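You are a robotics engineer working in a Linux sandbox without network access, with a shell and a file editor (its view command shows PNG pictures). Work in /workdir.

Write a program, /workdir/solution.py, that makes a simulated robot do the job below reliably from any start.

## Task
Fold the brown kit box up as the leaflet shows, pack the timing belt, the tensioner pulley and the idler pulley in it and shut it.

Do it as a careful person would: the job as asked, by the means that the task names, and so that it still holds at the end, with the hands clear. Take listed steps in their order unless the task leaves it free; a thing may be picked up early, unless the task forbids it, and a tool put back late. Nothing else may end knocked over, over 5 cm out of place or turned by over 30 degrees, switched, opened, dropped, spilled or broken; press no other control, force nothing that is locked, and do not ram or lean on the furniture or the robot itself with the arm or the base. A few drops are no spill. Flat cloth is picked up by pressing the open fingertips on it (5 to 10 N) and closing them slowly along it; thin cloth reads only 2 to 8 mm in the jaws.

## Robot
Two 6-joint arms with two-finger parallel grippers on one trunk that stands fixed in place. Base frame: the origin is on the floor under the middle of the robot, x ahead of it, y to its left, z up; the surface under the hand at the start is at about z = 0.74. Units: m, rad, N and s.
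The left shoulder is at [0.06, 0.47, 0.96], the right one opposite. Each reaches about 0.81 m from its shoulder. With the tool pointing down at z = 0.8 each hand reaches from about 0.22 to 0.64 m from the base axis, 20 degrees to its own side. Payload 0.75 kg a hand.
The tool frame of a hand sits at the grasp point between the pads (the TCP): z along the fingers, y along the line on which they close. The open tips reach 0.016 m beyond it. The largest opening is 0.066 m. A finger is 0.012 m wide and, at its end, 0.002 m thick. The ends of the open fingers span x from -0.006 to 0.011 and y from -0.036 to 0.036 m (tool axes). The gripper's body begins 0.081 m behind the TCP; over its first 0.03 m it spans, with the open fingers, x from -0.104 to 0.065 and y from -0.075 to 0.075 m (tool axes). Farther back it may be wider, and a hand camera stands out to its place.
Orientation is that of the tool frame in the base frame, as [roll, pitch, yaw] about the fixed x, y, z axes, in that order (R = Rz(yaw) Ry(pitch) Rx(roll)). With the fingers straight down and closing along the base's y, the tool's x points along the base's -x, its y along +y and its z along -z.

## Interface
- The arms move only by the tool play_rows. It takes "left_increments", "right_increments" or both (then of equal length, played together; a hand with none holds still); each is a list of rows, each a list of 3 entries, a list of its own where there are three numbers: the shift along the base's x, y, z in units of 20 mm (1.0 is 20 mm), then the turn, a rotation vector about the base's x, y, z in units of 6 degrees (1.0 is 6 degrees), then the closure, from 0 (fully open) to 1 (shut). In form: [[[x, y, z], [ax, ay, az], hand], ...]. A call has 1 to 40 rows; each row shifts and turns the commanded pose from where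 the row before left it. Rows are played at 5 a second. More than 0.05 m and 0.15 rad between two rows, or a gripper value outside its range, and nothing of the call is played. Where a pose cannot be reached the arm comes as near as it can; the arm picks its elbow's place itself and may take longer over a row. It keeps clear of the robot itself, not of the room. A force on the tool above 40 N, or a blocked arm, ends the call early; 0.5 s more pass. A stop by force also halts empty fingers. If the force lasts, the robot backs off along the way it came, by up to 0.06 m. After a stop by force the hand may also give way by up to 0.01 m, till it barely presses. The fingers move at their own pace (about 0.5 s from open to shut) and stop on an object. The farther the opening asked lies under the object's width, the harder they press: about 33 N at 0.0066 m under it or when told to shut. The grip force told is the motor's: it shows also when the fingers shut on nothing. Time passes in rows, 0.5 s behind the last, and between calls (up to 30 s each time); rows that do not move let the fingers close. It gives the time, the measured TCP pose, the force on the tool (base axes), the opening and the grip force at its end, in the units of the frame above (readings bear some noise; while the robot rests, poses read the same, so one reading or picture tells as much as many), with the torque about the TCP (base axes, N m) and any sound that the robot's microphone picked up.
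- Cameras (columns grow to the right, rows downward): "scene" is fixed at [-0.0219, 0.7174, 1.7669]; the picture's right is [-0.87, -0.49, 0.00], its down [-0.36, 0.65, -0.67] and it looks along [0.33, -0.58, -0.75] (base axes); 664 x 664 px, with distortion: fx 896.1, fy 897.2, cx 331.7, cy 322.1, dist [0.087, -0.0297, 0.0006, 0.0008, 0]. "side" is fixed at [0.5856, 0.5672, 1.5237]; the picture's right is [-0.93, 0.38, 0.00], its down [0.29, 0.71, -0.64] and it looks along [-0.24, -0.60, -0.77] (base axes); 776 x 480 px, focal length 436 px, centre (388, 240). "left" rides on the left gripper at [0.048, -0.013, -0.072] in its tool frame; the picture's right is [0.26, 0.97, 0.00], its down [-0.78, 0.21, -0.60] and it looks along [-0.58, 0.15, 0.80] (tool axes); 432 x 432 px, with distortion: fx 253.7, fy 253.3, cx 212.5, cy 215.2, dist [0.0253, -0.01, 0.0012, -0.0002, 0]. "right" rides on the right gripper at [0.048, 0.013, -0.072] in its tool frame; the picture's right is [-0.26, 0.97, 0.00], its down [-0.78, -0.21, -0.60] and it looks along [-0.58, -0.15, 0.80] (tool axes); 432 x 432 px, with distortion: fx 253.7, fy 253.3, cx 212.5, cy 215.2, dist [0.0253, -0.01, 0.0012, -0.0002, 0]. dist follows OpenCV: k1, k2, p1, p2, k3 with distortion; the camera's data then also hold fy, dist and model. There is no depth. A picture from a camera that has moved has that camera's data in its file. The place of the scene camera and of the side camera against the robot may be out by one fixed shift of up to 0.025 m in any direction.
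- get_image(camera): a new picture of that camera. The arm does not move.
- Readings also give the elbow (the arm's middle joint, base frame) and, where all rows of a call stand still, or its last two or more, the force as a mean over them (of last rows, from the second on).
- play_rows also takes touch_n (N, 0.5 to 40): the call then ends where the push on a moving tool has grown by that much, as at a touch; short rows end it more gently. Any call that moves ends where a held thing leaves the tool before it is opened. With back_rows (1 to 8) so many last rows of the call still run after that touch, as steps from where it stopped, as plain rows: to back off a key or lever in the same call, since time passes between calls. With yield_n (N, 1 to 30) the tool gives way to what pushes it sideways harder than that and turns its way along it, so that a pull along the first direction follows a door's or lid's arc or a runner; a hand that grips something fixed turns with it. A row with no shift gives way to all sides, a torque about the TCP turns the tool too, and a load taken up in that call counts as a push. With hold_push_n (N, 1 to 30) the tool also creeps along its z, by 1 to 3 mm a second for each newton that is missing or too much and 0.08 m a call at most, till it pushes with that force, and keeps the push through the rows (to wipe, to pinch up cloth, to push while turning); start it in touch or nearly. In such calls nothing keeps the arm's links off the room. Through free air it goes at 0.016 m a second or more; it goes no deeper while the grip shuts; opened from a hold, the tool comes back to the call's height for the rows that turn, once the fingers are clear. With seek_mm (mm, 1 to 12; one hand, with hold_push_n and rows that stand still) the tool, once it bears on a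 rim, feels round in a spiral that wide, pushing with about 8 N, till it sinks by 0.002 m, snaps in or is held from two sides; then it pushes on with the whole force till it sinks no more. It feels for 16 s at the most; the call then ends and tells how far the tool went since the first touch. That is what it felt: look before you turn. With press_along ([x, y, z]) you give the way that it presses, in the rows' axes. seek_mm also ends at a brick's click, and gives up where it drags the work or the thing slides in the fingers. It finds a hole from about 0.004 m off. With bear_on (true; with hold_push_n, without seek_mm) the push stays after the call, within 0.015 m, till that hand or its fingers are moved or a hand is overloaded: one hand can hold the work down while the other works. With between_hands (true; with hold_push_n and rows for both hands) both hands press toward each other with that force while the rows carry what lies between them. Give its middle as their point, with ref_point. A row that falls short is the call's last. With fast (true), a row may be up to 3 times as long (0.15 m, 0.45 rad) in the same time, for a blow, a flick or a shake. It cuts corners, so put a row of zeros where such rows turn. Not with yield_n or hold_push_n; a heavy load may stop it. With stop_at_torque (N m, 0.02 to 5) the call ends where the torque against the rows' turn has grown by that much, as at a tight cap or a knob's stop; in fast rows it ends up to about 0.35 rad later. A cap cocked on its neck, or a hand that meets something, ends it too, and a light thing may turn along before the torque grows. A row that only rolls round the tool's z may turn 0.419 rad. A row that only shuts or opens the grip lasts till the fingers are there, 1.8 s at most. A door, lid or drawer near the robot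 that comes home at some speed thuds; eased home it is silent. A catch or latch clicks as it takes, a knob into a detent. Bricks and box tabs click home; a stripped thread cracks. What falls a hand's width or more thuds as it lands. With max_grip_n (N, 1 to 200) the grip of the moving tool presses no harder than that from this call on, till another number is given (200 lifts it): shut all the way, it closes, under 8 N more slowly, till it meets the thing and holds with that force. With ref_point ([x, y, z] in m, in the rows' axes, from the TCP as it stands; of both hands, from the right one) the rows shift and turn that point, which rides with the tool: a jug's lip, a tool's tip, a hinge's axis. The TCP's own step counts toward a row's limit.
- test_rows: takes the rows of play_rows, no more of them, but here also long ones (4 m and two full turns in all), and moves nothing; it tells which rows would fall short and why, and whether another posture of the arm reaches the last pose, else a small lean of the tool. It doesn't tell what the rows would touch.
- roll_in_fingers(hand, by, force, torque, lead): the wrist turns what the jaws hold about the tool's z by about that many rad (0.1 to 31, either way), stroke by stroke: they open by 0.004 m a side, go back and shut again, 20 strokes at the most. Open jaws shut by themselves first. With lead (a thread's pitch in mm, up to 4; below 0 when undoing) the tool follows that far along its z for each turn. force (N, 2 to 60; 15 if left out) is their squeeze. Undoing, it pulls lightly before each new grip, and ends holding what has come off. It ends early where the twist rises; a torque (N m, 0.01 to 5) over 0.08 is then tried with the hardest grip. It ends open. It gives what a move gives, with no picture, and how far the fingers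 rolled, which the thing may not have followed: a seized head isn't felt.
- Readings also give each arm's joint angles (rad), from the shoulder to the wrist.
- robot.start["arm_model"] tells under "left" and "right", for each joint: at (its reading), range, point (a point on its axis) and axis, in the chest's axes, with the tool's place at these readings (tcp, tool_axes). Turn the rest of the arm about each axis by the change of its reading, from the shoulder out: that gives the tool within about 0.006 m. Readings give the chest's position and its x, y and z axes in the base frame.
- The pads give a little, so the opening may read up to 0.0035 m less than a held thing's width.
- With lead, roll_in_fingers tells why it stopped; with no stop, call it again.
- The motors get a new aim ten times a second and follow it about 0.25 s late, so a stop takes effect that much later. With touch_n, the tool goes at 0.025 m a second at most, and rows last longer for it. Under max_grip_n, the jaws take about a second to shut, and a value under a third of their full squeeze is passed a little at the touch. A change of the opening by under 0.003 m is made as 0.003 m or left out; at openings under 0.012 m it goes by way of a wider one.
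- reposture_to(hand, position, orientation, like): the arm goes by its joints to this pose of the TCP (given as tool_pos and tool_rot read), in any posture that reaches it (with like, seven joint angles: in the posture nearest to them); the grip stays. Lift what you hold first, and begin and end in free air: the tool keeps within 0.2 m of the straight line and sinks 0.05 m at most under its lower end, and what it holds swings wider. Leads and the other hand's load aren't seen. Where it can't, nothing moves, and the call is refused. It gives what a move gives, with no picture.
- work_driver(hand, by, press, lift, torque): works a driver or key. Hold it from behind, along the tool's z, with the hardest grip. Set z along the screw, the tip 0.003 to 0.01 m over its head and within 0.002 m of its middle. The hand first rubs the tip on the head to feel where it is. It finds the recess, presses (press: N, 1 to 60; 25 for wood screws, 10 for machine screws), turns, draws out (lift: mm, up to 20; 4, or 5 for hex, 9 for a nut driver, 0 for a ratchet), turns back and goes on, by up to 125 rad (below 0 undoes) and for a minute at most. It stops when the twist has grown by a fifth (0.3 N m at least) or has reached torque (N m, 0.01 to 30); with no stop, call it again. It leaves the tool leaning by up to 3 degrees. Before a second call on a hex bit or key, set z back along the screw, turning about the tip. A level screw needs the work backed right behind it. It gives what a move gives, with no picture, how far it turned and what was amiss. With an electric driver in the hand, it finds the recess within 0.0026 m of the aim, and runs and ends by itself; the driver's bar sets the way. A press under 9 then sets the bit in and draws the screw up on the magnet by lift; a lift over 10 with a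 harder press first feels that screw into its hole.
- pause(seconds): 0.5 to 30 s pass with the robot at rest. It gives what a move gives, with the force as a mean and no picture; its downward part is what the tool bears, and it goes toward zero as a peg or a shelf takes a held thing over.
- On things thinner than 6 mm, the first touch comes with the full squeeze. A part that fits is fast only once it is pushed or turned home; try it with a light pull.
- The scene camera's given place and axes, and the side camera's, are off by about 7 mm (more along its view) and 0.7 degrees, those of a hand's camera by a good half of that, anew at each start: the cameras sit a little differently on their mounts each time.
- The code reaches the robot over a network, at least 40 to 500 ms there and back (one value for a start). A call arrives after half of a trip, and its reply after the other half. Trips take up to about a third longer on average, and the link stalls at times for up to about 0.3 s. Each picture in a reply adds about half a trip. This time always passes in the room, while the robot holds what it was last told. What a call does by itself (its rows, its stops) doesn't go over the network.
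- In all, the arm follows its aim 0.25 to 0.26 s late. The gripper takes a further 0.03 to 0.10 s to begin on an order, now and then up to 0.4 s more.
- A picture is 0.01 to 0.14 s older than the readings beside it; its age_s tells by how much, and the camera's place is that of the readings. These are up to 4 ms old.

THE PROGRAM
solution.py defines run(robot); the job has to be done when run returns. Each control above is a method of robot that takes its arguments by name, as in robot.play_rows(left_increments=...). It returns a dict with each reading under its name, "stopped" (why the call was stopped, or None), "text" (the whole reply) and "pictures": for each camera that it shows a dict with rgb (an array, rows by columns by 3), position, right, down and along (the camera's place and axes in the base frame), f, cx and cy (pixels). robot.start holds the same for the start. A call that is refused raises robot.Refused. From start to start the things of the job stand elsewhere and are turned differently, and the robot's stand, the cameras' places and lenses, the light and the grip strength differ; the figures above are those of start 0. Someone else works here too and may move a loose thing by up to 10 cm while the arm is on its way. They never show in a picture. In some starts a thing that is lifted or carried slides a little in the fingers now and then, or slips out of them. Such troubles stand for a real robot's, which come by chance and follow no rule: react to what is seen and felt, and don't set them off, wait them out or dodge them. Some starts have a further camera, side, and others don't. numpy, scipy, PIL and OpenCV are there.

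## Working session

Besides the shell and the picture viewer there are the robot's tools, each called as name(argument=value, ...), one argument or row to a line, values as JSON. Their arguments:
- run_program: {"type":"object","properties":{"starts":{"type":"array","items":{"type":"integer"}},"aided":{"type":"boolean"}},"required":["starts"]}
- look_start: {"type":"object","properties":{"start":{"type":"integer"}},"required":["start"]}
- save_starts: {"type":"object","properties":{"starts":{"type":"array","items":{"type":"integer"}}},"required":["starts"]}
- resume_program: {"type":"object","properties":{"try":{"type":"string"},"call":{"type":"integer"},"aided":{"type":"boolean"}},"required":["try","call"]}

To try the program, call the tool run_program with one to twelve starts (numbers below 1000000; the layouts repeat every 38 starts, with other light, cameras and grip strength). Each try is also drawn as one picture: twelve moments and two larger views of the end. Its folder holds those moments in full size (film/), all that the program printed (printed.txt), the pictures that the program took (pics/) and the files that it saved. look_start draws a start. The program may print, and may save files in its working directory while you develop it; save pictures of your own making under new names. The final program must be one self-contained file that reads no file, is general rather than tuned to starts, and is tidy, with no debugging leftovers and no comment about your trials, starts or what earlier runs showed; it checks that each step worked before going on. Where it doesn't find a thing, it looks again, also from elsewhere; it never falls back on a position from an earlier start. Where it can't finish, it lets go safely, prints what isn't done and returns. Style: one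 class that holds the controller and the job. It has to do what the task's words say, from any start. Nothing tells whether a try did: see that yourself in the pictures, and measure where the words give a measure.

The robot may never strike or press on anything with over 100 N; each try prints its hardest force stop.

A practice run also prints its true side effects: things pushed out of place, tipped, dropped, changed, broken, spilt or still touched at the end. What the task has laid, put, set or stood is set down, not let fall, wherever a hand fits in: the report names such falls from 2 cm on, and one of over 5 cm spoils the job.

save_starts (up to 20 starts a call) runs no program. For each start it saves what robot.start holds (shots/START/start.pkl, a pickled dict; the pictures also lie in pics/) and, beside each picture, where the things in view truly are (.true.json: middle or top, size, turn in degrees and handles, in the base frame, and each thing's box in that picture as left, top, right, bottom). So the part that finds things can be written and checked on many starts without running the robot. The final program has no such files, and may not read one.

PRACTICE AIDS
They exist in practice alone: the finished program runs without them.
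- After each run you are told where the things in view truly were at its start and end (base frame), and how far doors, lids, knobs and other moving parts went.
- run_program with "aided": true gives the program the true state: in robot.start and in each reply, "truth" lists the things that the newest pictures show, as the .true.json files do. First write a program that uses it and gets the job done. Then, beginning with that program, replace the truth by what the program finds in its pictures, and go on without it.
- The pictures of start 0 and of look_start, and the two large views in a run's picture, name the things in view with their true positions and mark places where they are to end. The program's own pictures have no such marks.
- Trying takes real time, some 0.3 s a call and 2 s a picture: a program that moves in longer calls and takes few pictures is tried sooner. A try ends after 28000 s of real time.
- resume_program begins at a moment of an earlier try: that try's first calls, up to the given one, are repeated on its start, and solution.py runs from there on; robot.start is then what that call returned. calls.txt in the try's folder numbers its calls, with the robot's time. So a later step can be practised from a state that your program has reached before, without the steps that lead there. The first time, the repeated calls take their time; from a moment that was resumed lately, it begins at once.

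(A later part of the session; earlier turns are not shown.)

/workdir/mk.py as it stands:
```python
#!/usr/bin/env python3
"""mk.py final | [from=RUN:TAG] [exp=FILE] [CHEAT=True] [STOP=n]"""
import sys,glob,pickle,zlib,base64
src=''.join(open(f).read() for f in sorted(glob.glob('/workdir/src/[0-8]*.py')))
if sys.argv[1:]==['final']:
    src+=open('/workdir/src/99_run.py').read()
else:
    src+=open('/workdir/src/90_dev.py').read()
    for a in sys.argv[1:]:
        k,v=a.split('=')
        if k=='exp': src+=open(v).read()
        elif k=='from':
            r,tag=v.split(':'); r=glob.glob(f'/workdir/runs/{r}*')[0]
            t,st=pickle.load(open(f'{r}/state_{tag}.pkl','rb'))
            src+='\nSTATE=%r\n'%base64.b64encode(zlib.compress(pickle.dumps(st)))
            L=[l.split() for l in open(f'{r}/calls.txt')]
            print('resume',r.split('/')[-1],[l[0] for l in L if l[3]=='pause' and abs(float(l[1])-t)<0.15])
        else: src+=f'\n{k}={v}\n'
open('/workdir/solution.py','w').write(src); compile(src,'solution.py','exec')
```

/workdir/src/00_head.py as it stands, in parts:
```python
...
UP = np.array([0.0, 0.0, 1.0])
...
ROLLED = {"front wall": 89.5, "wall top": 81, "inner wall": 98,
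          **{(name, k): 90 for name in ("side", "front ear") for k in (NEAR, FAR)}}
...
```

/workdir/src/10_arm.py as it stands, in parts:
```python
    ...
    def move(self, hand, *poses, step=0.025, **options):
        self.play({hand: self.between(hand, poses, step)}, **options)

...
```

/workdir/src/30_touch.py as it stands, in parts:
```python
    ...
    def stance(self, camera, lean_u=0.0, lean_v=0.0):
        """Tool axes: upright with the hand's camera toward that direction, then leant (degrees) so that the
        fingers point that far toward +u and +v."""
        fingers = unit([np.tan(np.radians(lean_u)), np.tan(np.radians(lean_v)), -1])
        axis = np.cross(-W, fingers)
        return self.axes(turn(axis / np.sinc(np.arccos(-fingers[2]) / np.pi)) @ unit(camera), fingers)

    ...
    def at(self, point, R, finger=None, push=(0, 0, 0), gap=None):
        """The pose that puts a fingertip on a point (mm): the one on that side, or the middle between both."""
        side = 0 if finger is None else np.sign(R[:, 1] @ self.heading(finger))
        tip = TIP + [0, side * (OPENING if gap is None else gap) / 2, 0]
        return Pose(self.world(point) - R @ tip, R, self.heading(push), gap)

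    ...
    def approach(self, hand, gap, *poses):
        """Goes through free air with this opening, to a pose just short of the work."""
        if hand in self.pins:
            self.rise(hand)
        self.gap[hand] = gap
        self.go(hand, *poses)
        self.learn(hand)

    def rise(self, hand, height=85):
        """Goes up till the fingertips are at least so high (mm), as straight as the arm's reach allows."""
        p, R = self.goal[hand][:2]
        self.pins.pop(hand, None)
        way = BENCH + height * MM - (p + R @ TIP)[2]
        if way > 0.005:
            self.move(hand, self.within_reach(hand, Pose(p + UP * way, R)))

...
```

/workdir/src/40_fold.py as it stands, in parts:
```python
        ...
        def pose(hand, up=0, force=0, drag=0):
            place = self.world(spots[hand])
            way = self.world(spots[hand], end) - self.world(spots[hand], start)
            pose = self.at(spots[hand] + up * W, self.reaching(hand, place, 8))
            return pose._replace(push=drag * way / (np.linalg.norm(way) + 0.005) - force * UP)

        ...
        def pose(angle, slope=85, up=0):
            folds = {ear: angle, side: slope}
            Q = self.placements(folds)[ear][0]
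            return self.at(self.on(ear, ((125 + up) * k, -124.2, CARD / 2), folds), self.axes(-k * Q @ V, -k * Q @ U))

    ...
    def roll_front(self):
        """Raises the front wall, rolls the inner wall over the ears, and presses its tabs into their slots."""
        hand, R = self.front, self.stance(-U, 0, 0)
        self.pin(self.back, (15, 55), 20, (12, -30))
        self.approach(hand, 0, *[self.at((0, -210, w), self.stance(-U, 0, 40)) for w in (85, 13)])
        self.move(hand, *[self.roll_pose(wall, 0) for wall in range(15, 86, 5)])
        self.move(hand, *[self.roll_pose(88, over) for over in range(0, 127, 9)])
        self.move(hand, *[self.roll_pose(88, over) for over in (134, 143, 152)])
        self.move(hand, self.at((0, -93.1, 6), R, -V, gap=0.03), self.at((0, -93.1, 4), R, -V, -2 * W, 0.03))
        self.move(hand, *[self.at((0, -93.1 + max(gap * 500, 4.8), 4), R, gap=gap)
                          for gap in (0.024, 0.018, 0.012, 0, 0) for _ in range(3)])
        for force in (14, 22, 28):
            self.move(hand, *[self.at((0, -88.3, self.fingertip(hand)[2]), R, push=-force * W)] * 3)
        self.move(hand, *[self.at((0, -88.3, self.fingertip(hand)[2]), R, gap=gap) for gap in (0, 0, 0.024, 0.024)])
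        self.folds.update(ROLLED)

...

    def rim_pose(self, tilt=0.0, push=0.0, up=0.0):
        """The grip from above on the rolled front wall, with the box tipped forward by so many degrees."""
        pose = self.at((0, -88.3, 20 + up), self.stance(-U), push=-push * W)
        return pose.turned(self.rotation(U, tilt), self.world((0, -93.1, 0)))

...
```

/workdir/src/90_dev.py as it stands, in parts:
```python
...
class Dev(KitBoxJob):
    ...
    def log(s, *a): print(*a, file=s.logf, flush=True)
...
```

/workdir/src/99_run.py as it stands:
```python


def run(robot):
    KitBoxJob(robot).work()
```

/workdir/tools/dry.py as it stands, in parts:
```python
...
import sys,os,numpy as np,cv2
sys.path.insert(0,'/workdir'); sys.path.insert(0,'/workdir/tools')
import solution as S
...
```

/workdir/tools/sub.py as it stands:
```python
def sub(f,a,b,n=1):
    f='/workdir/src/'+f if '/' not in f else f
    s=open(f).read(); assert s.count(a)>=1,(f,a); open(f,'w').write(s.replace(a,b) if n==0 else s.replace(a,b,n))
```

```bash
cd /workdir && awk '/^29 shut/,/TROUBLE/' runs/059_start16/log.txt | cut -c1-220 | head -40; echo; awk '/^24 shut/,/TROUBLE/' runs/057_start1/log.txt | cut -c1-220; ls runs/059_start16 runs/059_start16/film; ls runs/059_start16/pics | tail -20
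```

```text
29 shut_lid  t=1298
      .shut_lid:1158 F[  -4.  -106.4   31.9] e[-3.9 -1.4 -0.1] F[-4 -2  3] g0.0 | box [-2 -1] 0 fw89 wt83 iw96 bw37 lid7 flap64 sN90 beN87 wN95 sF90 beF90 wF90
      .shut_lid:1159 F[  0.1 -95.6  31.5] e[ 0.1 -0.6 -0.4] F[-4 -4  3] g0.0 | box [-2 -1] 0 fw90 wt83 iw96 bw38 lid7 flap64 sN90 beN87 wN95 sF90 beF90
      .shut_lid:1160 B[ -1.3 304.3  51.1] e[-1.2 -0.2 -0.1] F[ 5  1 -3] g65.8 | box [-2 -1] 0 fw90 wt83 iw96 bw37 lid7 flap64 sN90 beN87 wN95 sF90 beF90 wF90
      .shut_lid:1162 B[ 1.3 69.3 61.5] e[1.3 1.2 3.8] F[-1  3 -1] g65.8 | box [-2  0] 0 fw90 wt83 iw96 bw90 lid55 flap64 beN90 wN95 sF90 beF90 wF90
      .shut_lid:1163 F[   2.7 -138.4   30.8] e[ 2.6  1.6 -1.2] F[ 4  2 -3] g0.0 | box [-2  0] 0 fw89 wt83 iw96 bw90 lid55 flap64 beN90 wN95 sF90 beF90 wF90
      .shut_lid:1164 B[ 1.8 65.  55.9] e[1.8 0.5 3.3] F[-4  5  3] g65.8 | box [-2 -1] 0 fw89 wt83 iw96 bw90 lid68 flap64 beN90 wN95 sF90 beF90 wF90
      .shut_lid:1165 F[   1.6 -110.8   85.8] e[ 1.6 -0.4 -0.3] F[-4 -3  2] g0.0 | box [-2 -1] 0 fw89 wt83 iw96 bw90 lid68 flap64 beN90 wN95 sF90 beF90 wF90
      .shut_lid:1168 F[  3.9 -79.5  57.4] e[3.7 0.8 2.9] F[ 1 -1  2] g0.0 B[ 2.6 60.6 53.8] e[ 2.5 -1.8  5.1] F[-5  8  1] g66.0 | box [-2 -2] -1 fw89 wt83 iw96 bw90 lid74 flap108 beN90 wN95 sF90 beF90 wF90
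      .shut_lid:1169 B[ 2.6 60.6 53.5] e[ 2.4 -1.3  5.9] F[-5  7  4] g65.8 | box [-2 -2] -1 fw89 wt83 iw96 bw90 lid76 flap107 beN90 wN95 sF90 beF90 wF90
      .shut_lid:1170 F[ -1.2 -55.   91.3] e[-1.3  1.8  1.9] F[-5 -4  0] g0.0 | box [-2 -3] -1 fw89 wt83 iw96 bw90 lid76 flap93 beN90 wN95 sF90 beF90 wF90
      .shut_lid:1171 F[  1.5 -47.9  82.8] e[ 1.2 12.9 28.9] F[-6 -6 26] g0.0 | box [-2 -3] -1 fw89 wt89 iw90 bw86 lid81 flap88 beN89 wN95 sF90 beF89 wF90
      .shut_lid:1173 F[  1.9 -47.3  82.3] e[ 1.6 13.4 31.1] F[-9 -8 28] g0.0 | box [-2 -3] -1 fw89 wt91 iw88 bw86 lid81 flap88 beN89 wN95 sF90 beF89 wF89
      .shut_lid:1173 F[  1.9 -47.1  82. ] e[ 1.6 13.6 30.8] F[-8 -8 29] g0.0 | box [-2 -3] -1 fw89 wt94 iw86 bw86 lid81 flap88 beN89 wN95 sF90 beF89 wF89
      .shut_lid:1173 F[  2.2 -46.9  81.8] e[ 1.8 13.9 30.5] F[-6 -5 32] g0.0 | box [-2 -3] -1 fw89 wt95 iw84 bw86 lid81 flap88 beN89 wN95 sF90 beF89 wF89
      .shut_lid:1173 F[  2.2 -46.9  81.7] e[ 1.9 13.8 30.4] F[-5 -5 37] g0.0 | box [-2 -3] -1 fw89 wt95 iw84 bw86 lid81 flap88 beN89 wN95 sF90 beF89 wF89
      .shut_lid:1177 B[ 3.3 93.2 79.1] e[3.3 1.  1.6] F[ 4 -5 -2] g65.8 | box [-1 -3] -1 fw89 wt95 iw84 bw86 lid81 flap88 beN89 wN94 sF90 beF89 wF88
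      .shut_lid:1178 F[  2.6 -50.5  83.4] e[ 2.3 10.6 12.3] F[2 5 2] g0.0 | box [-1 -3] -1 fw89 wt95 iw84 bw90 lid77 flap93 beN90 wN94 sF90 beF90 wF88
   seen [ 0 -5 -1] wt90(95) iw101(84) bw33(48) lid66(47) flap43(64) beN94(88) beF92 wF90 [-2  0
      .shut_lid:1158 F[  -2.2 -104.    32.1] e[-2.2  1.1  0.2] F[-3 -5  2] g0.0 | box [-2  0] 0 fw89 wt95 iw84 bw48 lid47 flap64 sN90 beN88 wN94 sF90 beF89
      .shut_lid:1159 F[  0.  -94.9  32.1] e[-0.   0.2  0.2] F[-4 -3  2] g0.0 | box [-2  0] 0 fw89 wt95 iw84 bw48 lid47 flap64 sN90 beN88 sF90 beF89 wF88
      .shut_lid:1160 B[ -0.4 303.7  49.7] e[-0.3 -0.8 -1.5] F[ 4  1 -4] g65.8 | box [-2  0] 0 fw90 wt95 iw84 bw48 lid47 sN90 beN88 wN94 sF90 beF89 wF88
      .shut_lid:1162 B[17.6 72.7 82.9] e[16.9  5.1 24.9] F[-3  9 10] g66.0 | box [ 17 -10] -3 fw90 wt94 iw85 bw74 lid58 flap64 beN91 wN93 sF90 beF119 wF86
      .shut_lid:1163 F[   3.3 -140.1   31.7] e[ 3.2 -0.1 -0.3] F[ 3  3 -4] g0.0 | box [ 17 -10] -3 fw89 wt94 iw85 bw75 lid57 flap64 sN90 beN89 wN93 beF120 wF86
      .shut_lid:1164 B[ 1.  61.8 57.5] e[ 0.9 -2.6  4.9] F[-4  3  2] g66.0 | box [ 16 -10] -3 fw89 wt94 iw85 bw85 lid72 flap64 sN90 beN89 wN93 beF92 wF90
      .shut_lid:1165 F[  -0.3 -109.5   85.3] e[-0.3  0.9 -0.7] F[-3 -4  1] g0.0 | box [ 16 -10] -3 fw89 wt94 iw85 bw85 lid72 flap64 sN90 beN89 wN93 beF90 wF90
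      .shut_lid:1168 F[  4.2 -81.7  57.6] e[ 4.1 -1.3  3.1] F[ 0 -1  2] g0.0 B[ 0.8 57.9 56.3] e[ 0.8 -4.6  7.7] F[-4  6  3] g65.3 | box [ 16 -10] -3 fw89 wt94 iw85 bw90 lid72 flap108 sN90 beN90 wN93 beF90 wF90
      .shut_lid:1169 B[ 1.1 57.3 57. ] e[ 1.  -4.7  9.4] F[-6  6  5] g65.8 | box [ 16 -10] -3 fw89 wt94 iw85 bw90 lid73 flap108 sN90 beN90 wN93 beF90 wF90
      .shut_lid:1170 F[ 12.1 -76.5  83.9] e[ 12.  -19.4  -5.3] F[ -6 -15   0] g0.0 | box [ 23 -12] -2 fw89 wt94 iw85 bw85 lid72 flap114 sN90 beN89 wN93 beF90 wF90
      .shut_lid:1171 F[ 13.5 -79.8  50.2] e[ 13.4 -18.   -3.3] F[ 0 -8  4] g0.0 | box [24 -3] -1 fw89 wt94 iw85 bw86 lid82 flap103 sN90 beN89 wN93 beF90 wF90
      .shut_lid:1173 F[ 13.3 -80.2  47.5] e[ 13.2 -18.5  -3.3] F[ 1 -7  5] g0.0 | box [24 -3] -1 fw89 wt94 iw85 bw86 lid82 flap102 sN90 beN89 wN93 beF90 wF90
      .shut_lid:1177 B[ 2.7 95.4 78. ] e[2.7 3.1 0.5] F[ 5 -5 -2] g65.8 | box [22  5] -2 fw89 wt94 iw85 bw86 lid82 flap101 sN90 beN89 wN93 beF90 wF90
      .shut_lid:1178 F[  6.6 -67.2  70.1] e[ 6.4 -5.7 -0.8] F[-1 -2 -3] g0.0 | box [23  7] -2 fw89 wt94 iw85 bw85 lid73 flap101 sN90 beN89 wN93 beF89 wF90
   seen [22 14 -2] iw101(85) bw48 lid50 flap66 beN94(88) [-2  0
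      .shut_lid:1158 F[  -1.4 -106.    33.3] e[-1.4 -1.   1.4] F[-3 -3  2] g0.0 | box [-2  0] 0 fw89 wt94 iw85 bw49 lid49 flap66 sN90 beN88 wN93 sF92 beF89
      .shut_lid:1159 F[ -0.4 -95.6  30.4] e[-0.4 -0.5 -1.5] F[-3 -4  2] g0.0 | box [-2  0] 0 fw89 wt94 iw85 bw49 lid49 flap66 sN90 beN88 wN93 sF92 beF89
      .shut_lid:1160 B[  0.4 304.5  53.2] e[0.5 0.  1.9] F[ 4  1 -3] g65.8 | box [-2  0] 0 fw90 wt94 iw85 bw49 lid49 sN90 beN88 wN93 sF92 beF89 wF90
      .shut_lid:1162 B[22.9 81.5 87.9] e[21.9 13.9 29.9] F[-7 16 18] g66.0 | box [ 19 -11] -4 fw90 wt94 iw86 bw65 lid60 flap66 beN98 wN92 sF92 beF93 wF89
      .shut_lid:1163 F[   2.1 -140.4   31.6] e[ 2.  -0.3 -0.3] F[ 4  3 -4] g0.0 | box [ 10 -33] -3 fw89 wt94 iw86 bw66 lid60 flap66 sN90 beN101 wN92 beF95 wF89
      .shut_lid:1164 B[10.1 63.3 70.1] e[ 9.6 -0.8 17.3] F[-7  9 15] g66.0 | box [ 11 -47] -3 fw89 wt94 iw86 bw67 lid60 sN90 beN102 wN92 sF91 beF96 wF89

24 shut_lid  t=1032
      .shut_lid:1064 F[  -1.2 -106.3   32.6] e[-1.2 -1.3  0.6] F[-3 -3  3] g0.0 | box [0 0] 0 fw90 wt81 iw98 bw39 lid7 flap64 sN90 feN90 beN87 wN94 sF89 beF90
      .shut_lid:1065 F[  0.5 -95.8  31.8] e[ 0.5 -0.8 -0.1] F[-5 -2  2] g0.0 | box [0 0] 0 fw90 wt81 iw98 bw39 lid7 flap64 sN90 feN90 beN87 wN94 sF89 beF90
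      .shut_lid:1066 B[  2.5 303.6  51.7] e[ 2.6 -0.9  0.4] F[ 5  1 -3] g65.5 | box [0 0] 0 fw90 wt81 iw98 bw39 lid7 flap64 sN90 feN90 wN94 sF89 beF90 wF91
      .shut_lid:1068 B[ 1.3 69.2 60.1] e[1.2 1.1 2.4] F[-2  3 -3] g65.5 | box [0 0] 0 fw90 wt81 iw98 bw90 lid57 flap64 feN90 beN90 wN94 beF90 wF91
      .shut_lid:1069 F[   0.2 -140.3   30.9] e[ 0.1 -0.3 -1.1] F[ 4  3 -4] g0.0 | box [0 0] 0 fw90 wt81 iw98 bw90 lid57 flap64 feN90 beN90 wN94 beF90 wF91
      .shut_lid:1070 B[ 1.5 65.3 56.4] e[1.5 0.9 3.8] F[-5  6  3] g65.5 | box [ 0 -1] 0 fw90 wt81 iw98 bw90 lid68 flap64 feN90 beN90 wN94 beF90 wF91
      .shut_lid:1071 F[  -2.3 -110.    84.9] e[-2.2  0.5 -1.1] F[-3 -2  1] g0.0 | box [ 0 -1] 0 fw90 wt81 iw98 bw90 lid68 flap64 feN90 beN90 wN94 beF90 wF91
      .shut_lid:1074 F[  3.5 -81.2  56.2] e[ 3.4 -0.9  1.7] F[ 1 -2  2] g0.0 B[ 2.5 61.6 52.9] e[ 2.4 -0.8  4.3] F[-5  8  2] g65.8 | box [ 1 -2] 0 fw90 wt81 iw98 bw90 lid76 flap106 feN90 beN90 wN94 beF90 wF91
      .shut_lid:1075 B[ 2.3 61.4 52.5] e[ 2.2 -0.5  4.9] F[-5  8  3] g65.8 | box [ 1 -2] 0 fw90 wt81 iw98 bw90 lid77 flap105 feN90 beN90 wN94 beF90 wF91
      .shut_lid:1076 F[ -1.3 -56.2  90.3] e[-1.3  0.5  1. ] F[-4 -5  1] g0.0 | box [ 1 -3] 0 fw89 wt81 iw98 bw90 lid77 flap96 feN90 beN90 wN94 beF90 wF91
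      .shut_lid:1077 F[ -1.7 -61.3  53.2] e[-1.7  0.1 -0.5] F[0 2 3] g0.0 | box [ 1 -3] 0 fw90 wt81 iw98 bw90 lid88 flap92 feN90 beN90 wN94 beF90 wF91
      .shut_lid:1079 F[ -1.8 -62.   49.3] e[-1.7 -0.5 -1.7] F[-1  1  4] g0.0 | box [ 1 -3] 0 fw90 wt81 iw98 bw90 lid90 flap90 feN90 beN90 wN94 beF90 wF91
      .shut_lid:1083 B[ 1.8 94.9 79.7] e[1.8 2.7 2.2] F[ 5 -4 -2] g65.5 | box [ 1 -4] 0 fw90 wt81 iw98 bw90 lid91 flap89 feN90 beN90 wN94 beF90 wF91
      .shut_lid:1084 F[  0.9 -61.1  69.1] e[ 0.9  0.3 -1.9] F[ 0  0 -3] g0.0 | box [ 1 -4] 0 fw90 wt81 iw98 bw90 lid92 flap89 feN90 beN90 wN94 beF90 wF91
   true | box [ 1 -4] 0 fw90 wt81 iw98 bw90 lid92 flap89 sN90 feN90 beN90 wN94 sF89 wF91
runs/059_start16:
calls.txt
film
film.png
log.txt
pics
pics.pkl
printed.txt
solution.py
state_1.pkl
state_10.pkl
state_11.pkl
state_12.pkl
state_13.pkl
state_14.pkl
state_15.pkl
state_16.pkl
state_17.pkl
state_18.pkl
state_19.pkl
state_2.pkl
state_20.pkl
state_21.pkl
state_23.pkl
state_25.pkl
state_26.pkl
state_27.pkl
state_28.pkl
state_29.pkl
state_3.pkl
state_4.pkl
state_5.pkl
state_6.pkl
state_7.pkl
state_8.pkl
state_9.pkl
survey.pkl

runs/059_start16/film:
00_0s.png
01_97s.png
02_177s.png
03_351s.png
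04_544s.png
05_694s.png
06_864s.png
07_1025s.png
08_1142s.png
09_1251s.png
10_1366s.png
11_1518s.png
601_scene.json
601_scene.png
602_side.json
602_side.png
621_right.json
621_right.png
622_left.json
622_left.png
623_scene.json
623_scene.png
624_side.json
624_side.png
646_right.json
646_right.png
647_left.json
647_left.png
648_scene.json
648_scene.png
649_side.json
649_side.png
```

```bash
cd /workdir && awk '/^19 turn/,/could not/' runs/059_start0/log.txt | cut -c1-220; tail -45 runs/059_start0/calls.txt | cut -c1-150
```

```text
19 turn_wing[-1]  t=716
      .take_rim:1014 F[  0.3 -88.1  61.8] e[0.2 0.3 1.8] F[2 0 2] g39.8 | box [-1 -5] -0 fw52 wt53 iw63 bw38 sN90 feN88 beN86 sF86 feF85 beF90
      .take_rim:1015 F[  1.3 -90.5  20.7] e[ 1.2 -2.1  0.7] F[1 0 3] g39.8 | box [17 25] -7 fw30 wt56 iw59 bw67 lid6 sN90 feN85 sF84 feF82 beF90
      .take_rim:1016 F[ -0.6 -89.5  18.3] e[-0.6 -1.2 -1.7] F[0 0 3] g3.0 | box [ 3 48] -0 fw19 wt56 iw22 bw33 lid5 sN89 feN82 sF84 feF81 beF90
   TROUBLE the jaws missed the front wall ['attempt:1337', 'turn_wing:1080', 'carry_box:1025']
      .let_go:800 B[-15.1 256.5 282.3] e[ 0.5 -1.1  0.2] F[-2  1 -1] g65.8 | box [ 3 48] -0 fw19 wt58 iw21 bw33 lid5 sN89 feN82 sF84 feF81 beF90
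      .let_go:801 B[-15.6 271.  327.9] e[ 0.1  0.2 -2.4] F[ 0 -1 -2] g65.8 | box [ 3 48] -0 fw18 wt58 iw20 bw32 sN89 feN82 beN86 sF84 feF81 beF90
      .let_go:800 F[ -1.8 -90.4  16.5] e[-1.2 -0.8 -1.8] F[-2 -2  1] g18.7 | box [ 3 48] -1 fw19 wt51 iw38 bw32 sN89 feN82 beN86 sF84 feF81 beF90
      .let_go:801 F[ -1.3 -89.4  65.2] e[-0.7 -0.  -3. ] F[ 0  0 -4] g19.0 | box [ 1 33] -0 fw25 wt43 iw38 bw33 sN89 feN82 beN86 sF84 feF81 beF90
   seen [-298 -187  -95] bw114(38) lid-94(6) wN48(1) feF88(81) [168 117
   >> left hand out of reach, approached as far as the arm can: row 7 (row 7: the arm would meet the robot's body; short by 0.
      .take_rim:1014 F[ -4.3 -85.1  97. ] e[0. 0. 0.] F[-3  3  0] g40.0 | box [168 117] 80 fw30 iw39 bw37 lid6 sN88 feN82 beN86 beF89
   TROUBLE a pose is out of reach ['attempt:1337', 'turn_wing:1080', 'carry_box:1025']
      .let_go:800 B[-442.4  239.5  281.9] e[ 0.6 -0.2  0.3] F[-4 -2 -1] g65.8 | box [168 117] 80 fw30 iw39 bw37 lid6 sN88 feN82 beN86 beF89
      .let_go:801 B[-456.   238.9  328.7] e[ 0.2  0.4 -1.2] F[ 1  0 -3] g65.8 | box [168 117] 80 fw30 iw39 bw37 lid6 sN88 feN82 beN86 beF89
   >> left hand out of reach, approached as far as the arm can: row 1 (row 1: the arm would meet the robot's body; short by 0.
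      .let_go:800 F[ -4.1 -86.2  96.7] e[0. 0. 0.] F[-4  1 -1] g56.0 | box [168 117] 80 fw30 iw39 bw37 lid6 sN88 feN82 beN86 beF89
   seen [126 119  82] fw90(30) iw98(39) bw101(37) lid-65(6) wN-22(1) [  4 -42
      .take_rim:1014 F[  1.3 -88.7  61. ] e[ 1.3 -0.4  1. ] F[1 0 2] g40.0 | box [  4 -42] -2 fw30 wt41 iw39 bw37 sN88 feN82 beN86 sF84 feF81 beF89
      .take_rim:1015 F[ -0.1 -88.7  20.1] e[-0.1 -0.4  0.1] F[2 0 2] g40.0 | box [  4 -42] -2 fw30 wt41 iw39 bw37 sN88 feN82 beN86 sF84 feF81 beF89
      .take_rim:1016 F[ -0.6 -88.6  18.6] e[-0.6 -0.3 -1.4] F[2 0 2] g0.0 | box [  4 -42] -2 fw30 wt41 iw39 bw37 sN88 feN82 beN86 sF84 feF81 beF89
   TROUBLE the jaws missed the front wall ['attempt:1337', 'turn_wing:1080', 'carry_box:1025']
      .let_go:800 B[-30.7 399.6 278.5] e[-0.2  0.5 -2.5] F[  5 -10   2] g65.8 | box [  4 -42] -2 fw30 wt41 iw39 bw37 sN88 feN82 beN86 sF84 feF81 beF89
      .let_go:801 B[-31.6 429.3 328.7] e[ 1.4 -0.  -0.6] F[ 2 -4 -1] g65.8 | box [  4 -42] -2 fw30 wt41 iw39 bw37 lid6 sN88 feN82 beN86 sF84 feF81 beF89
      .let_go:800 F[ -3.3 -88.7  16.8] e[-2.6 -0.1 -1.8] F[-1  0  2] g16.0 | box [  4 -42] -2 fw30 wt41 iw39 bw37 lid6 sN88 feN82 beN86 sF84 feF81 beF89
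      .let_go:801 F[ -2.9 -89.   66.6] e[-2.2 -0.5 -2. ] F[-1  0 -3] g16.0 | box [  4 -42] -2 fw30 wt41 iw39 bw37 lid6 sN88 feN82 beN86 sF84 feF81 beF89
   seen [ 10 -30   2] fw90(30) wt62(41) iw98(39) bw61(37) lid-20(6) beN94 wN-20(1) feF88(81) [ -6 -11
   TROUBLE could not fold the near wing ['fold_lid:1380', 'fold:1340', 'achieve:1474']
350 733.6 s reposture_to
351 734.6 s play_rows
352 738.6 s play_rows
353 738.7 s get_image
354 738.9 s get_image
355 739.0 s get_image
356 739.2 s get_image
357 748.8 s play_rows
358 750.8 s play_rows
359 752.0 s play_rows
360 753.6 s play_rows
361 755.0 s play_rows
362 756.5 s reposture_to
363 757.5 s play_rows
364 760.3 s reposture_to
365 761.3 s play_rows
366 770.0 s play_rows
367 771.2 s play_rows
368 771.2 s get_image
369 771.4 s get_image
370 771.6 s get_image
371 771.7 s get_image
372 781.6 s play_rows
373 783.0 s play_rows
374 784.2 s play_rows
375 785.4 s play_rows
376 786.6 s play_rows
377 788.2 s play_rows
378 789.4 s play_rows
379 791.0 s play_rows
380 793.5 s reposture_to
381 794.9 s play_rows
382 796.0 s reposture_to
383 797.0 s play_rows
384 802.8 s play_rows
385 802.9 s get_image
386 803.1 s get_image
387 803.2 s get_image
388 803.4 s get_image
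389 805.5 s play_rows
390 807.1 s play_rows
391 808.3 s play_rows
392 809.9 s play_rows
393 812.3 s reposture_to
394 814.7 s reposture_to
```

View /workdir/runs/059_start0/film.png

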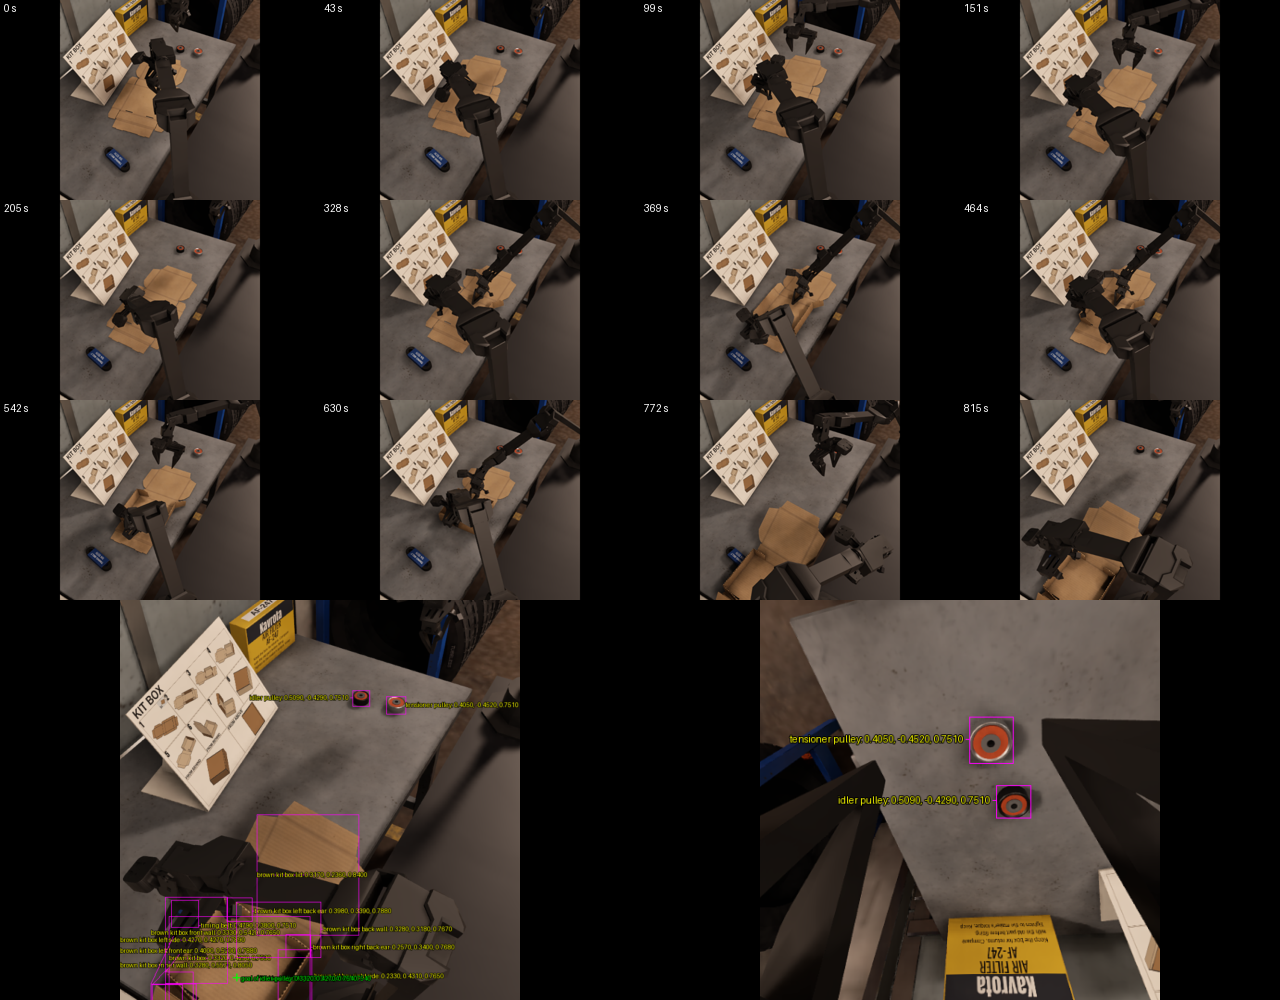

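```bash
cd /workdir && cat > /tmp/e.py <<'E'
import sys; sys.path.insert(0,'/workdir/tools')
from sub import sub
s=open('/workdir/src/40_fold.py').read()
a=s.index('        self.move(hand, self.at((0, -93.1, 6), R, -V, gap=0.03)'); b=s.index('    def rim_pose')
s=s[:a]+'''        self.move(hand, self.at((0, -93.1, 8), R, -V, gap=0.03), self.at((0, -93.1, 6), R, -V, -2 * W, 0.03))
        self.move(hand, *[self.at((0, -93.1 + max(gap * 500, 4.8), 6), R, gap=gap)
                          for gap in (0.024, 0.018, 0.012, 0, 0) for _ in range(3)])
        self.press_home(self.at((0, -88.3, 6), R))
        self.move(hand, *[self.at((0, -88.3, 6), R, gap=gap) for gap in (0, 0.024, 0.024)])
        self.folds.update(ROLLED)

    def press_home(self, pose):
        """Pushes down at a pose, harder and harder till both tabs have clicked into their slots."""
        for force in range(8, 45, 6):
            if self.clicks < 2 and np.linalg.norm(self.reading[self.front + "_contact_force"]) < 30:
                self.move(self.front, *[pose._replace(push=-force * UP)] * 3)
        self.move(self.front, pose._replace(push=-5 * UP), pose)

    def lock_front(self):
        """Presses on the top of the rolled front wall."""
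        hand, R = self.front, self.stance(-V, 0, 10)
        for u in (0, -45, 45):
            if self.clicks < 2:
                self.approach(hand, 0, self.at((u, -87, 85), R), self.at((u, -87, 60), R))
                self.move(hand, self.at((u, -87, 51), R), step=0.005)
                self.press_home(self.at((u, -87, 51), R))
                self.rise(hand)
        self.folds.update(ROLLED)

'''+s[b:]
open('/workdir/src/40_fold.py','w').write(s)
E
python3 /tmp/e.py; cat > exp/a.py <<'E'
def experiment(s):
    ph = s.press_home
    s.press_home = lambda pose: None
    s.roll_front(); s.press_home = ph
    s.lock_front(); s.log('clicks', s.clicks)
E
./mk.py from=059_start0:16 exp=exp/a.py
```

```text
resume 059_start0 ['287']
```

resume_program(
  try="059_start0",
  call=287,
  aided=true,
)

```text
start 0: the program crashed; ended at 633 s after 11 calls; force stops 1, the hardest at 40 N; side effects: kit box is still touched; kit box front is still touched; kit box inner is still touched; picture: runs/060_start0/film.png
truly, at the start (base frame, m): brown kit box middle [0.476, 0.014, 0.741], turned -170.0 degrees; timing belt middle [0.411, 0.346, 0.751], turned -13.0 degrees; brown kit box inside top [0.476, 0.013, 0.743], turned -170.0 degrees; tensioner pulley middle [0.405, -0.452, 0.751], turned 7.0 degrees; idler pulley middle [0.509, -0.429, 0.751], turned -142.0 degrees; brown kit box lid flap middle [0.536, -0.313, 0.741], turned to 0.0 degrees (shut 90.0, open 0.0); brown kit box right front ear middle [0.336, 0.108, 0.741], turned to -0.0 degrees (shut 90.0, open 0.0); brown kit box right lid wing middle [0.409, -0.231, 0.741], turned to 0.0 degrees (shut 90.0, open 0.0); brown kit box right side middle [0.357, -0.008, 0.741], turned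 to 0.0 degrees (shut 90.0, open 0.0); brown kit box lid middle [0.517, -0.208, 0.741], turned to 0.0 degrees (shut 90.0, open 0.0); brown kit box front wall middle [0.455, 0.128, 0.741], turned to -0.0 degrees (shut 90.0, open 0.0); brown kit box wall top middle [0.45, 0.155, 0.741], turned to -0.0 degrees (shut 90.0, open 0.0); brown kit box inner wall middle [0.445, 0.182, 0.741], turned to 0.0 degrees (shut 90.0, open 0.0); brown kit box left lid wing middle [0.627, -0.191, 0.741], turned to 0.0 degrees (shut 90.0, open 0.0); brown kit box right back ear middle [0.379, -0.121, 0.741], turned to 0.0 degrees (shut 90.0, open 0.0); brown kit box back wall middle [0.497, -0.1, 0.741], turned to -0.0 degrees (shut 90.0, open 0.0)
truly, at the end (base frame, m): brown kit box middle [0.412, 0.098, 0.743], turned 166.0 degrees; timing belt middle [0.479, 0.38, 0.751], turned -11.0 degrees; brown kit box inside top [0.412, 0.096, 0.745], turned 166.0 degrees; tensioner pulley middle [0.405, -0.452, 0.751], turned 7.0 degrees; idler pulley middle [0.509, -0.429, 0.751], turned -142.0 degrees; brown kit box inner wall middle [0.433, 0.18, 0.77], turned to 108.7 degrees (shut 90.0, open 0.0); brown kit box front wall middle [0.435, 0.186, 0.767], turned to 89.8 degrees (shut 90.0, open 0.0); brown kit box wall top middle [0.434, 0.183, 0.792], turned to 69.6 degrees (shut 90.0, open 0.0); brown kit box left back ear middle [0.46, -0.005, 0.767], turned to 90.1 degrees (shut 90.0, open 0.0); brown kit box back wall middle [0.384, -0.015, 0.743], turned to 0.3 degrees (shut 90.0, open 0.0); brown kit box right front ear middle [0.369, 0.199, 0.768], turned to 89.6 degrees (shut 90.0, open 0.0); brown kit box left front ear middle [0.5, 0.167, 0.767], turned to 89.6 degrees (shut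 90.0, open 0.0); brown kit box right back ear middle [0.324, 0.027, 0.768], turned to 86.5 degrees (shut 90.0, open 0.0); brown kit box left side middle [0.507, 0.074, 0.766], turned to 88.3 degrees (shut 90.0, open 0.0); brown kit box right side middle [0.319, 0.121, 0.769], turned to 90.2 degrees (shut 90.0, open 0.0); brown kit box lid middle [0.358, -0.122, 0.744], turned to -0.0 degrees (shut 90.0, open 0.0)
truly, parts that move: brown kit box lid flap turns from 90 (shut) to 0 (open) degrees: 0 at the start, 0 to 0 on the way, 0 at the end; brown kit box right front ear turns from 90 (shut) to 0 (open) degrees: -0 at the start, -77.9 to 139.5 on the way, 89.6 at the end; brown kit box right lid wing turns from 90 (shut) to 0 (open) degrees: 0 at the start, 0 to 0 on the way, 0 at the end; brown kit box right side turns from 90 (shut) to 0 (open) degrees: 0 at the start, 0 to 160.6 on the way, 90.2 at the end; brown kit box lid turns from 90 (shut) to 0 (open) degrees: 0 at the start, -0.1 to 0 on the way, -0 at the end; brown kit box front wall turns from 90 (shut) to 0 (open) degrees: -0 at the start, -0 to 90.5 on the way, 89.8 at the end; brown kit box wall top turns from 90 (shut) to 0 (open) degrees: -0 at the start, -0 to 98.4 on the way, 69.6 at the end; brown kit box inner wall turns from 90 (shut) to 0 (open) degrees: 0 at the start, 0 to 109.2 on the way, 108.7 at the end
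Traceback (most recent call last):
  File "solution.py", line 1514, in run
    try: experiment(s) if 'experiment' in globals() else s.work()
         ~~~~~~~~~~^^^
  File "solution.py", line 1524, in experiment
    s.lock_front(); s.log('clicks', s.clicks)
    ~~~~~~~~~~~~^^
  File "solution.py", line 1008, in lock_front
    self.approach(hand, 0, self.at((u, -87, 85), R), self.at((u, -87, 60), R))
    ~~~~~~~~~~~~~^^^^^^^^^^^^^^^^^^^^^^^^^^^^^^^^^^^^^^^^^^^^^^^^^^^^^^^^^^^^^
  File "solution.py", line 735, in approach
    self.go(hand, *poses)
    ~~~~~~~^^^^^^^^^^^^^^
  File "solution.py", line 728, in go
    self.move(hand, *self.swing(hand, *poses[0][:2]), *poses[1:], step=0.035)
    ~~~~~~~~~^^^^^^^^^^^^^^^^^^^^^^^^^^^^^^^^^^^^^^^^^^^^^^^^^^^^^^^^^^^^^^^^
  File "solution.py", line 315, in move
    self.play({hand: self.between(hand, poses, step)}, **options)
    ~~~~~~~~~^^^^^^^^^^^^^^^^^^^^^^^^^^^^^^^^^^^^^^^^^^^^^^^^^^^^
  File "solution.py", line 1486, in play
    try: super().play(ways, retries, **o)
         ~~~~~~~~~~~~^^^^^^^^^^^^^^^^^^^^
  File "solution.py", line 299, in play
    raise Trouble(reply["stopped"] or "a pose is out of reach")
<run_path>.Trouble: stopped in row 14 (left hand): the force on the tool passed its limit at 40 N (the readings are from after the stop); the commanded pose is now the measured one
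```

```bash
cd /workdir && cat runs/060_start0/log.txt | cut -c1-200; cat > exp/a.py <<'E'
def experiment(s):
    ph = s.press_home
    s.press_home = lambda pose: None
    s.roll_front(); s.press_home = ph
    s.rise(s.front)
    s.lock_front(); s.log('clicks', s.clicks)
E
./mk.py from=059_start0:16 exp=exp/a.py
```

```text
      .pin:765 B[16.3 51.8 16.6] e[ 1.1 -3.1  2.5] F[-1  2  1] g0.0 | box [-1  0] 0 fw19 sN90 feN82 beN87 sF75 feF81 beF90
      .pin:766 B[13.2 53.9  5. ] e[-1.8 -1.  -0. ] F[ 1 -1 25] g0.0 | box [-1  0] 0 fw19 sN90 feN82 beN87 sF75 feF81 beF90
      .roll_front:985 F[   0.4 -210.8   12.8] e[ 0.4 -0.8 -0.2] F[-2 -1  3] g0.0 | box [-1  0] 0 fw19 sN90 feN82 beN87 sF75 feF81 beF90
      .roll_front:986 F[   1.  -119.2   74. ] e[1.  1.3 1.4] F[-4 -5  3] g47.0 | box [-1  0] 0 fw80 wt7 iw6 sN87 feN89 beN87 sF75 feF87 beF90
   >> stopped in row 15 (left hand): the held thing left the tool; the commanded pose is now the measured one
      .roll_front:987 F[  1.  -72.5  22.3] e[0.9 0.3 1.3] F[ 0 -1  7] g43.0 | box [0 0] 0 fw90 wt98 iw24 sN90 feN90 beN87 sF91 feF91 beF90
      .roll_front:988 F[  0.8 -78.1  13.2] e[0.7 0.  1.8] F[-3 -4  8] g28.8 | box [0 0] 0 fw90 wt98 iw53 sN90 feN90 beN87 sF91 feF90 beF90
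      .roll_front:989 F[  1.6 -78.3   7.5] e[ 1.6 -0.3  1.5] F[-3 -3  7] g28.8 | box [0 0] 0 fw90 wt98 iw57 sN90 feN90 beN87 sF91 feF90 beF90
      .roll_front:990 F[  1.6 -88.    7.8] e[1.6 0.2 1.8] F[3 4 0] g8.3 | box [0 0] 0 fw90 wt71 iw109 sN90 feN90 beN87 sF88 feF90 beF90
      .roll_front:993 F[  1.6 -87.9   7.7] e[1.6 0.3 1.7] F[ 3  3 -1] g24.3 | box [0 0] 0 fw90 wt70 iw108 sN90 feN90 beN87 sF88 feF90 beF90
   >> stopped in row 14 (left hand): the force on the tool passed its limit at 40 N (the readings are from after the stop); th
      .lock_front:1008 F[   5.3 -109.7   11.1] e[0. 0. 0.] F[ 0 -2 -2] g16.5 | box [-17 -25] 17 fw90 wt70 iw109 sN90 feN90 beN86 sF88 feF90 beF90
resume 059_start0 ['287']
```

resume_program(
  try="059_start0",
  call=287,
  aided=true,
)

```text
start 0: the program ran to its end; ended at 663 s after 35 calls; force stops 0; side effects: kit box is still touched; picture: runs/061_start0/film.png
truly, at the start (base frame, m): brown kit box middle [0.476, 0.014, 0.741], turned -170.0 degrees; timing belt middle [0.411, 0.346, 0.751], turned -13.0 degrees; brown kit box inside top [0.476, 0.013, 0.743], turned -170.0 degrees; tensioner pulley middle [0.405, -0.452, 0.751], turned 7.0 degrees; idler pulley middle [0.509, -0.429, 0.751], turned -142.0 degrees; brown kit box lid flap middle [0.536, -0.313, 0.741], turned to 0.0 degrees (shut 90.0, open 0.0); brown kit box right front ear middle [0.336, 0.108, 0.741], turned to -0.0 degrees (shut 90.0, open 0.0); brown kit box right lid wing middle [0.409, -0.231, 0.741], turned to 0.0 degrees (shut 90.0, open 0.0); brown kit box right side middle [0.357, -0.008, 0.741], turned to 0.0 degrees (shut 90.0, open 0.0); brown kit box lid middle [0.517, -0.208, 0.741], turned to 0.0 degrees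 (shut 90.0, open 0.0); brown kit box front wall middle [0.455, 0.128, 0.741], turned to -0.0 degrees (shut 90.0, open 0.0); brown kit box wall top middle [0.45, 0.155, 0.741], turned to -0.0 degrees (shut 90.0, open 0.0); brown kit box inner wall middle [0.445, 0.182, 0.741], turned to 0.0 degrees (shut 90.0, open 0.0); brown kit box left lid wing middle [0.627, -0.191, 0.741], turned to 0.0 degrees (shut 90.0, open 0.0); brown kit box right back ear middle [0.379, -0.121, 0.741], turned to 0.0 degrees (shut 90.0, open 0.0); brown kit box back wall middle [0.497, -0.1, 0.741], turned to -0.0 degrees (shut 90.0, open 0.0)
truly, at the end (base frame, m): brown kit box middle [0.43, 0.07, 0.741], turned -177.0 degrees; timing belt middle [0.479, 0.38, 0.751], turned -11.0 degrees; brown kit box inside top [0.43, 0.068, 0.743], turned -177.0 degrees; tensioner pulley middle [0.405, -0.452, 0.751], turned 7.0 degrees; idler pulley middle [0.509, -0.429, 0.751], turned -142.0 degrees; brown kit box back wall middle [0.436, -0.045, 0.741], turned to 0.0 degrees (shut 90.0, open 0.0); brown kit box left back ear middle [0.505, -0.014, 0.766], turned to 90.2 degrees (shut 90.0, open 0.0); brown kit box wall top middle [0.425, 0.159, 0.791], turned to 70.0 degrees (shut 90.0, open 0.0); brown kit box left front ear middle [0.493, 0.162, 0.766], turned to 89.6 degrees (shut 90.0, open 0.0); brown kit box inner wall middle [0.425, 0.154, 0.768], turned to 106.9 degrees (shut 90.0, open 0.0); brown kit box front wall middle [0.425, 0.162, 0.766], turned to 89.6 degrees (shut 90.0, open 0.0); brown kit box right back ear middle [0.365, -0.023, 0.765], turned to 86.6 degrees (shut 90.0, open 0.0); brown kit box left side middle [0.527, 0.076, 0.766], turned to 88.3 degrees (shut 90.0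, open 0.0); brown kit box right side middle [0.333, 0.065, 0.766], turned to 90.3 degrees (shut 90.0, open 0.0); brown kit box right front ear middle [0.358, 0.155, 0.765], turned to 89.6 degrees (shut 90.0, open 0.0); brown kit box lid middle [0.442, -0.156, 0.741], turned to -0.0 degrees (shut 90.0, open 0.0)
truly, parts that move: brown kit box lid flap turns from 90 (shut) to 0 (open) degrees: 0 at the start, 0 to 0 on the way, 0 at the end; brown kit box right front ear turns from 90 (shut) to 0 (open) degrees: -0 at the start, -0 to 91.6 on the way, 89.6 at the end; brown kit box right lid wing turns from 90 (shut) to 0 (open) degrees: 0 at the start, 0 to 0 on the way, 0 at the end; brown kit box right side turns from 90 (shut) to 0 (open) degrees: 0 at the start, 0 to 90.3 on the way, 90.3 at the end; brown kit box lid turns from 90 (shut) to 0 (open) degrees: 0 at the start, 0 to 0 on the way, -0 at the end; brown kit box front wall turns from 90 (shut) to 0 (open) degrees: -0 at the start, -0 to 90.6 on the way, 89.6 at the end; brown kit box wall top turns from 90 (shut) to 0 (open) degrees: -0 at the start, -0 to 98.4 on the way, 70 at the end; brown kit box inner wall turns from 90 (shut) to 0 (open) degrees: 0 at the start, 0 to 109 on the way, 106.9 at the end
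steps 0
```

```bash
cd /workdir && tail -n +8 runs/061_start0/log.txt | cut -c1-150
```

```text
      .roll_front:989 F[  2.  -77.3   7.8] e[1.9 0.6 1.8] F[-3 -4  6] g28.8 | box [-1  1] 0 fw90 wt98 iw57 sN90 feN90 beN87 sF91 feF90 beF90
      .roll_front:990 F[  1.9 -86.5   7.4] e[1.7 1.7 1.4] F[4 5 0] g8.3 | box [-1  2] 0 fw90 wt71 iw109 sN90 feN90 beN87 sF89 feF90 beF90
      .roll_front:993 F[  1.7 -87.3   7.6] e[1.6 0.9 1.7] F[2 3 0] g24.3 | box [-1  2] 0 fw90 wt70 iw108 sN90 feN90 beN87 sF89 feF90 beF90
      .lock_front:1008 F[ -1.1 -86.8  58.9] e[-1.2  0.1 -1.1] F[0 1 2] g0.0 | box [-1  2] 0 fw90 wt70 iw108 sN90 feN90 beN87 sF89 feF90 beF90
      .lock_front:1009 F[ -1.1 -88.3  52.3] e[-1.  -1.3  1.3] F[-6 -5  8] g0.0 | box [-1  2] 0 fw90 wt70 iw108 sN90 feN90 beN87 sF89 feF90 beF90
      .press_home:1000 F[ -1.2 -88.3  52.2] e[-1.  -1.3  1.2] F[-4 -2 11] g0.0 | box [-1  2] 0 fw90 wt70 iw108 sN90 feN90 beN87 sF89 feF90 beF90
      .press_home:1000 F[ -1.1 -88.2  52.1] e[-0.9 -1.2  1.1] F[-3 -3 17] g0.0 | box [-1  2] 0 fw90 wt70 iw108 sN90 feN90 beN87 sF89 feF90 beF90
      .press_home:1000 F[ -1.1 -88.2  51.9] e[-0.9 -1.2  0.9] F[-2 -1 25] g0.0 | box [-1  2] 0 fw90 wt70 iw108 sN90 feN90 beN87 sF89 feF90 beF90
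      .press_home:1000 F[ -1.1 -88.1  51.8] e[-0.9 -1.1  0.8] F[ 1  0 33] g0.0 | box [-1  2] 0 fw90 wt70 iw108 sN90 feN90 beN87 sF89 feF90 beF90
      .press_home:1001 F[ -1.  -88.3  52.1] e[-0.8 -1.2  1.1] F[-5 -4 11] g0.0 | box [-1  2] 0 fw90 wt70 iw108 sN90 feN90 beN87 sF89 feF90 beF90
      .lock_front:1008 F[-44.9 -87.2  58.6] e[ 0.1 -0.1 -1.4] F[ 0 -1  1] g0.0 | box [-1  3] 0 fw90 wt70 iw108 sN90 feN90 beN87 sF89 feF90 beF90
      .lock_front:1009 F[-45.  -86.9  52.6] e[0.1 0.1 1.6] F[ 0 -1  6] g0.0 | box [-1  3] 0 fw90 wt70 iw108 sN90 feN90 beN87 sF89 feF90 beF90
      .press_home:1000 F[-45.  -86.8  52.5] e[0.1 0.2 1.5] F[ 1 -1 13] g0.0 | box [-1  3] 0 fw90 wt70 iw108 sN90 feN90 beN87 sF89 feF90 beF90
      .press_home:1000 F[-44.9 -86.7  52.4] e[0.1 0.3 1.4] F[ 1  0 17] g0.0 | box [-1  3] 0 fw90 wt70 iw108 sN90 feN90 beN87 sF88 feF90 beF90
      .press_home:1000 F[-45.  -86.7  52.3] e[-0.   0.3  1.3] F[ 3  0 24] g0.0 | box [-1  3] 0 fw90 wt70 iw107 sN90 feN90 beN87 sF88 feF90 beF90
      .press_home:1000 F[-45.  -86.7  52.2] e[-0.   0.3  1.2] F[ 4  1 33] g0.0 | box [-1  3] 0 fw90 wt70 iw107 sN90 feN90 beN87 sF88 feF90 beF90
      .press_home:1001 F[-44.9 -86.9  52.5] e[0.1 0.1 1.5] F[-2 -2  8] g0.0 | box [-1  3] 0 fw90 wt70 iw107 sN90 feN90 beN87 sF88 feF90 beF90
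      .lock_front:1008 F[ 46.8 -87.9  60.9] e[ 1.8 -0.9  0.9] F[0 1 2] g0.0 | box [-1  3] 0 fw90 wt70 iw107 sN90 feN90 beN87 sF88 feF90 beF90
      .lock_front:1009 F[ 44.6 -86.2  52.6] e[-0.3  0.9  1.6] F[ 1 -1  6] g0.0 | box [-1  3] 0 fw90 wt70 iw107 sN90 feN90 beN87 sF88 feF90 beF90
      .press_home:1000 F[ 44.6 -86.2  52.5] e[-0.4  0.8  1.5] F[-1 -2  9] g0.0 | box [-1  3] 0 fw90 wt70 iw107 sN90 feN90 beN87 sF88 feF90 beF90
      .press_home:1000 F[ 44.6 -86.1  52.5] e[-0.4  0.8  1.5] F[-1 -1 15] g0.0 | box [-1  3] 0 fw90 wt70 iw107 sN90 feN90 beN87 sF88 feF90 beF90
      .press_home:1000 F[ 44.6 -86.   52.3] e[-0.4  0.9  1.3] F[ 1  1 22] g0.0 | box [-1  3] 0 fw90 wt70 iw107 sN90 feN90 beN87 sF88 feF90 beF90
      .press_home:1000 F[ 44.7 -85.9  52.2] e[-0.3  1.1  1.2] F[ 3  1 30] g0.0 | box [-1  3] 0 fw90 wt70 iw107 sN90 feN90 beN87 sF88 feF90 beF90
      .press_home:1001 F[ 44.6 -86.1  52.6] e[-0.4  0.9  1.6] F[ 0 -2  6] g0.0 | box [-1  3] 0 fw90 wt70 iw107 sN90 feN90 beN87 sF88 feF90 beF90
clicks 0
```

```bash
cd /workdir && cat > exp/a.py <<'E'
def experiment(s):
    s.roll_front(); s.log('clicks', s.clicks); s.rise(s.front)
E
./mk.py from=059_start0:16 exp=exp/a.py
```

```text
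resume 059_start0 ['287']
```

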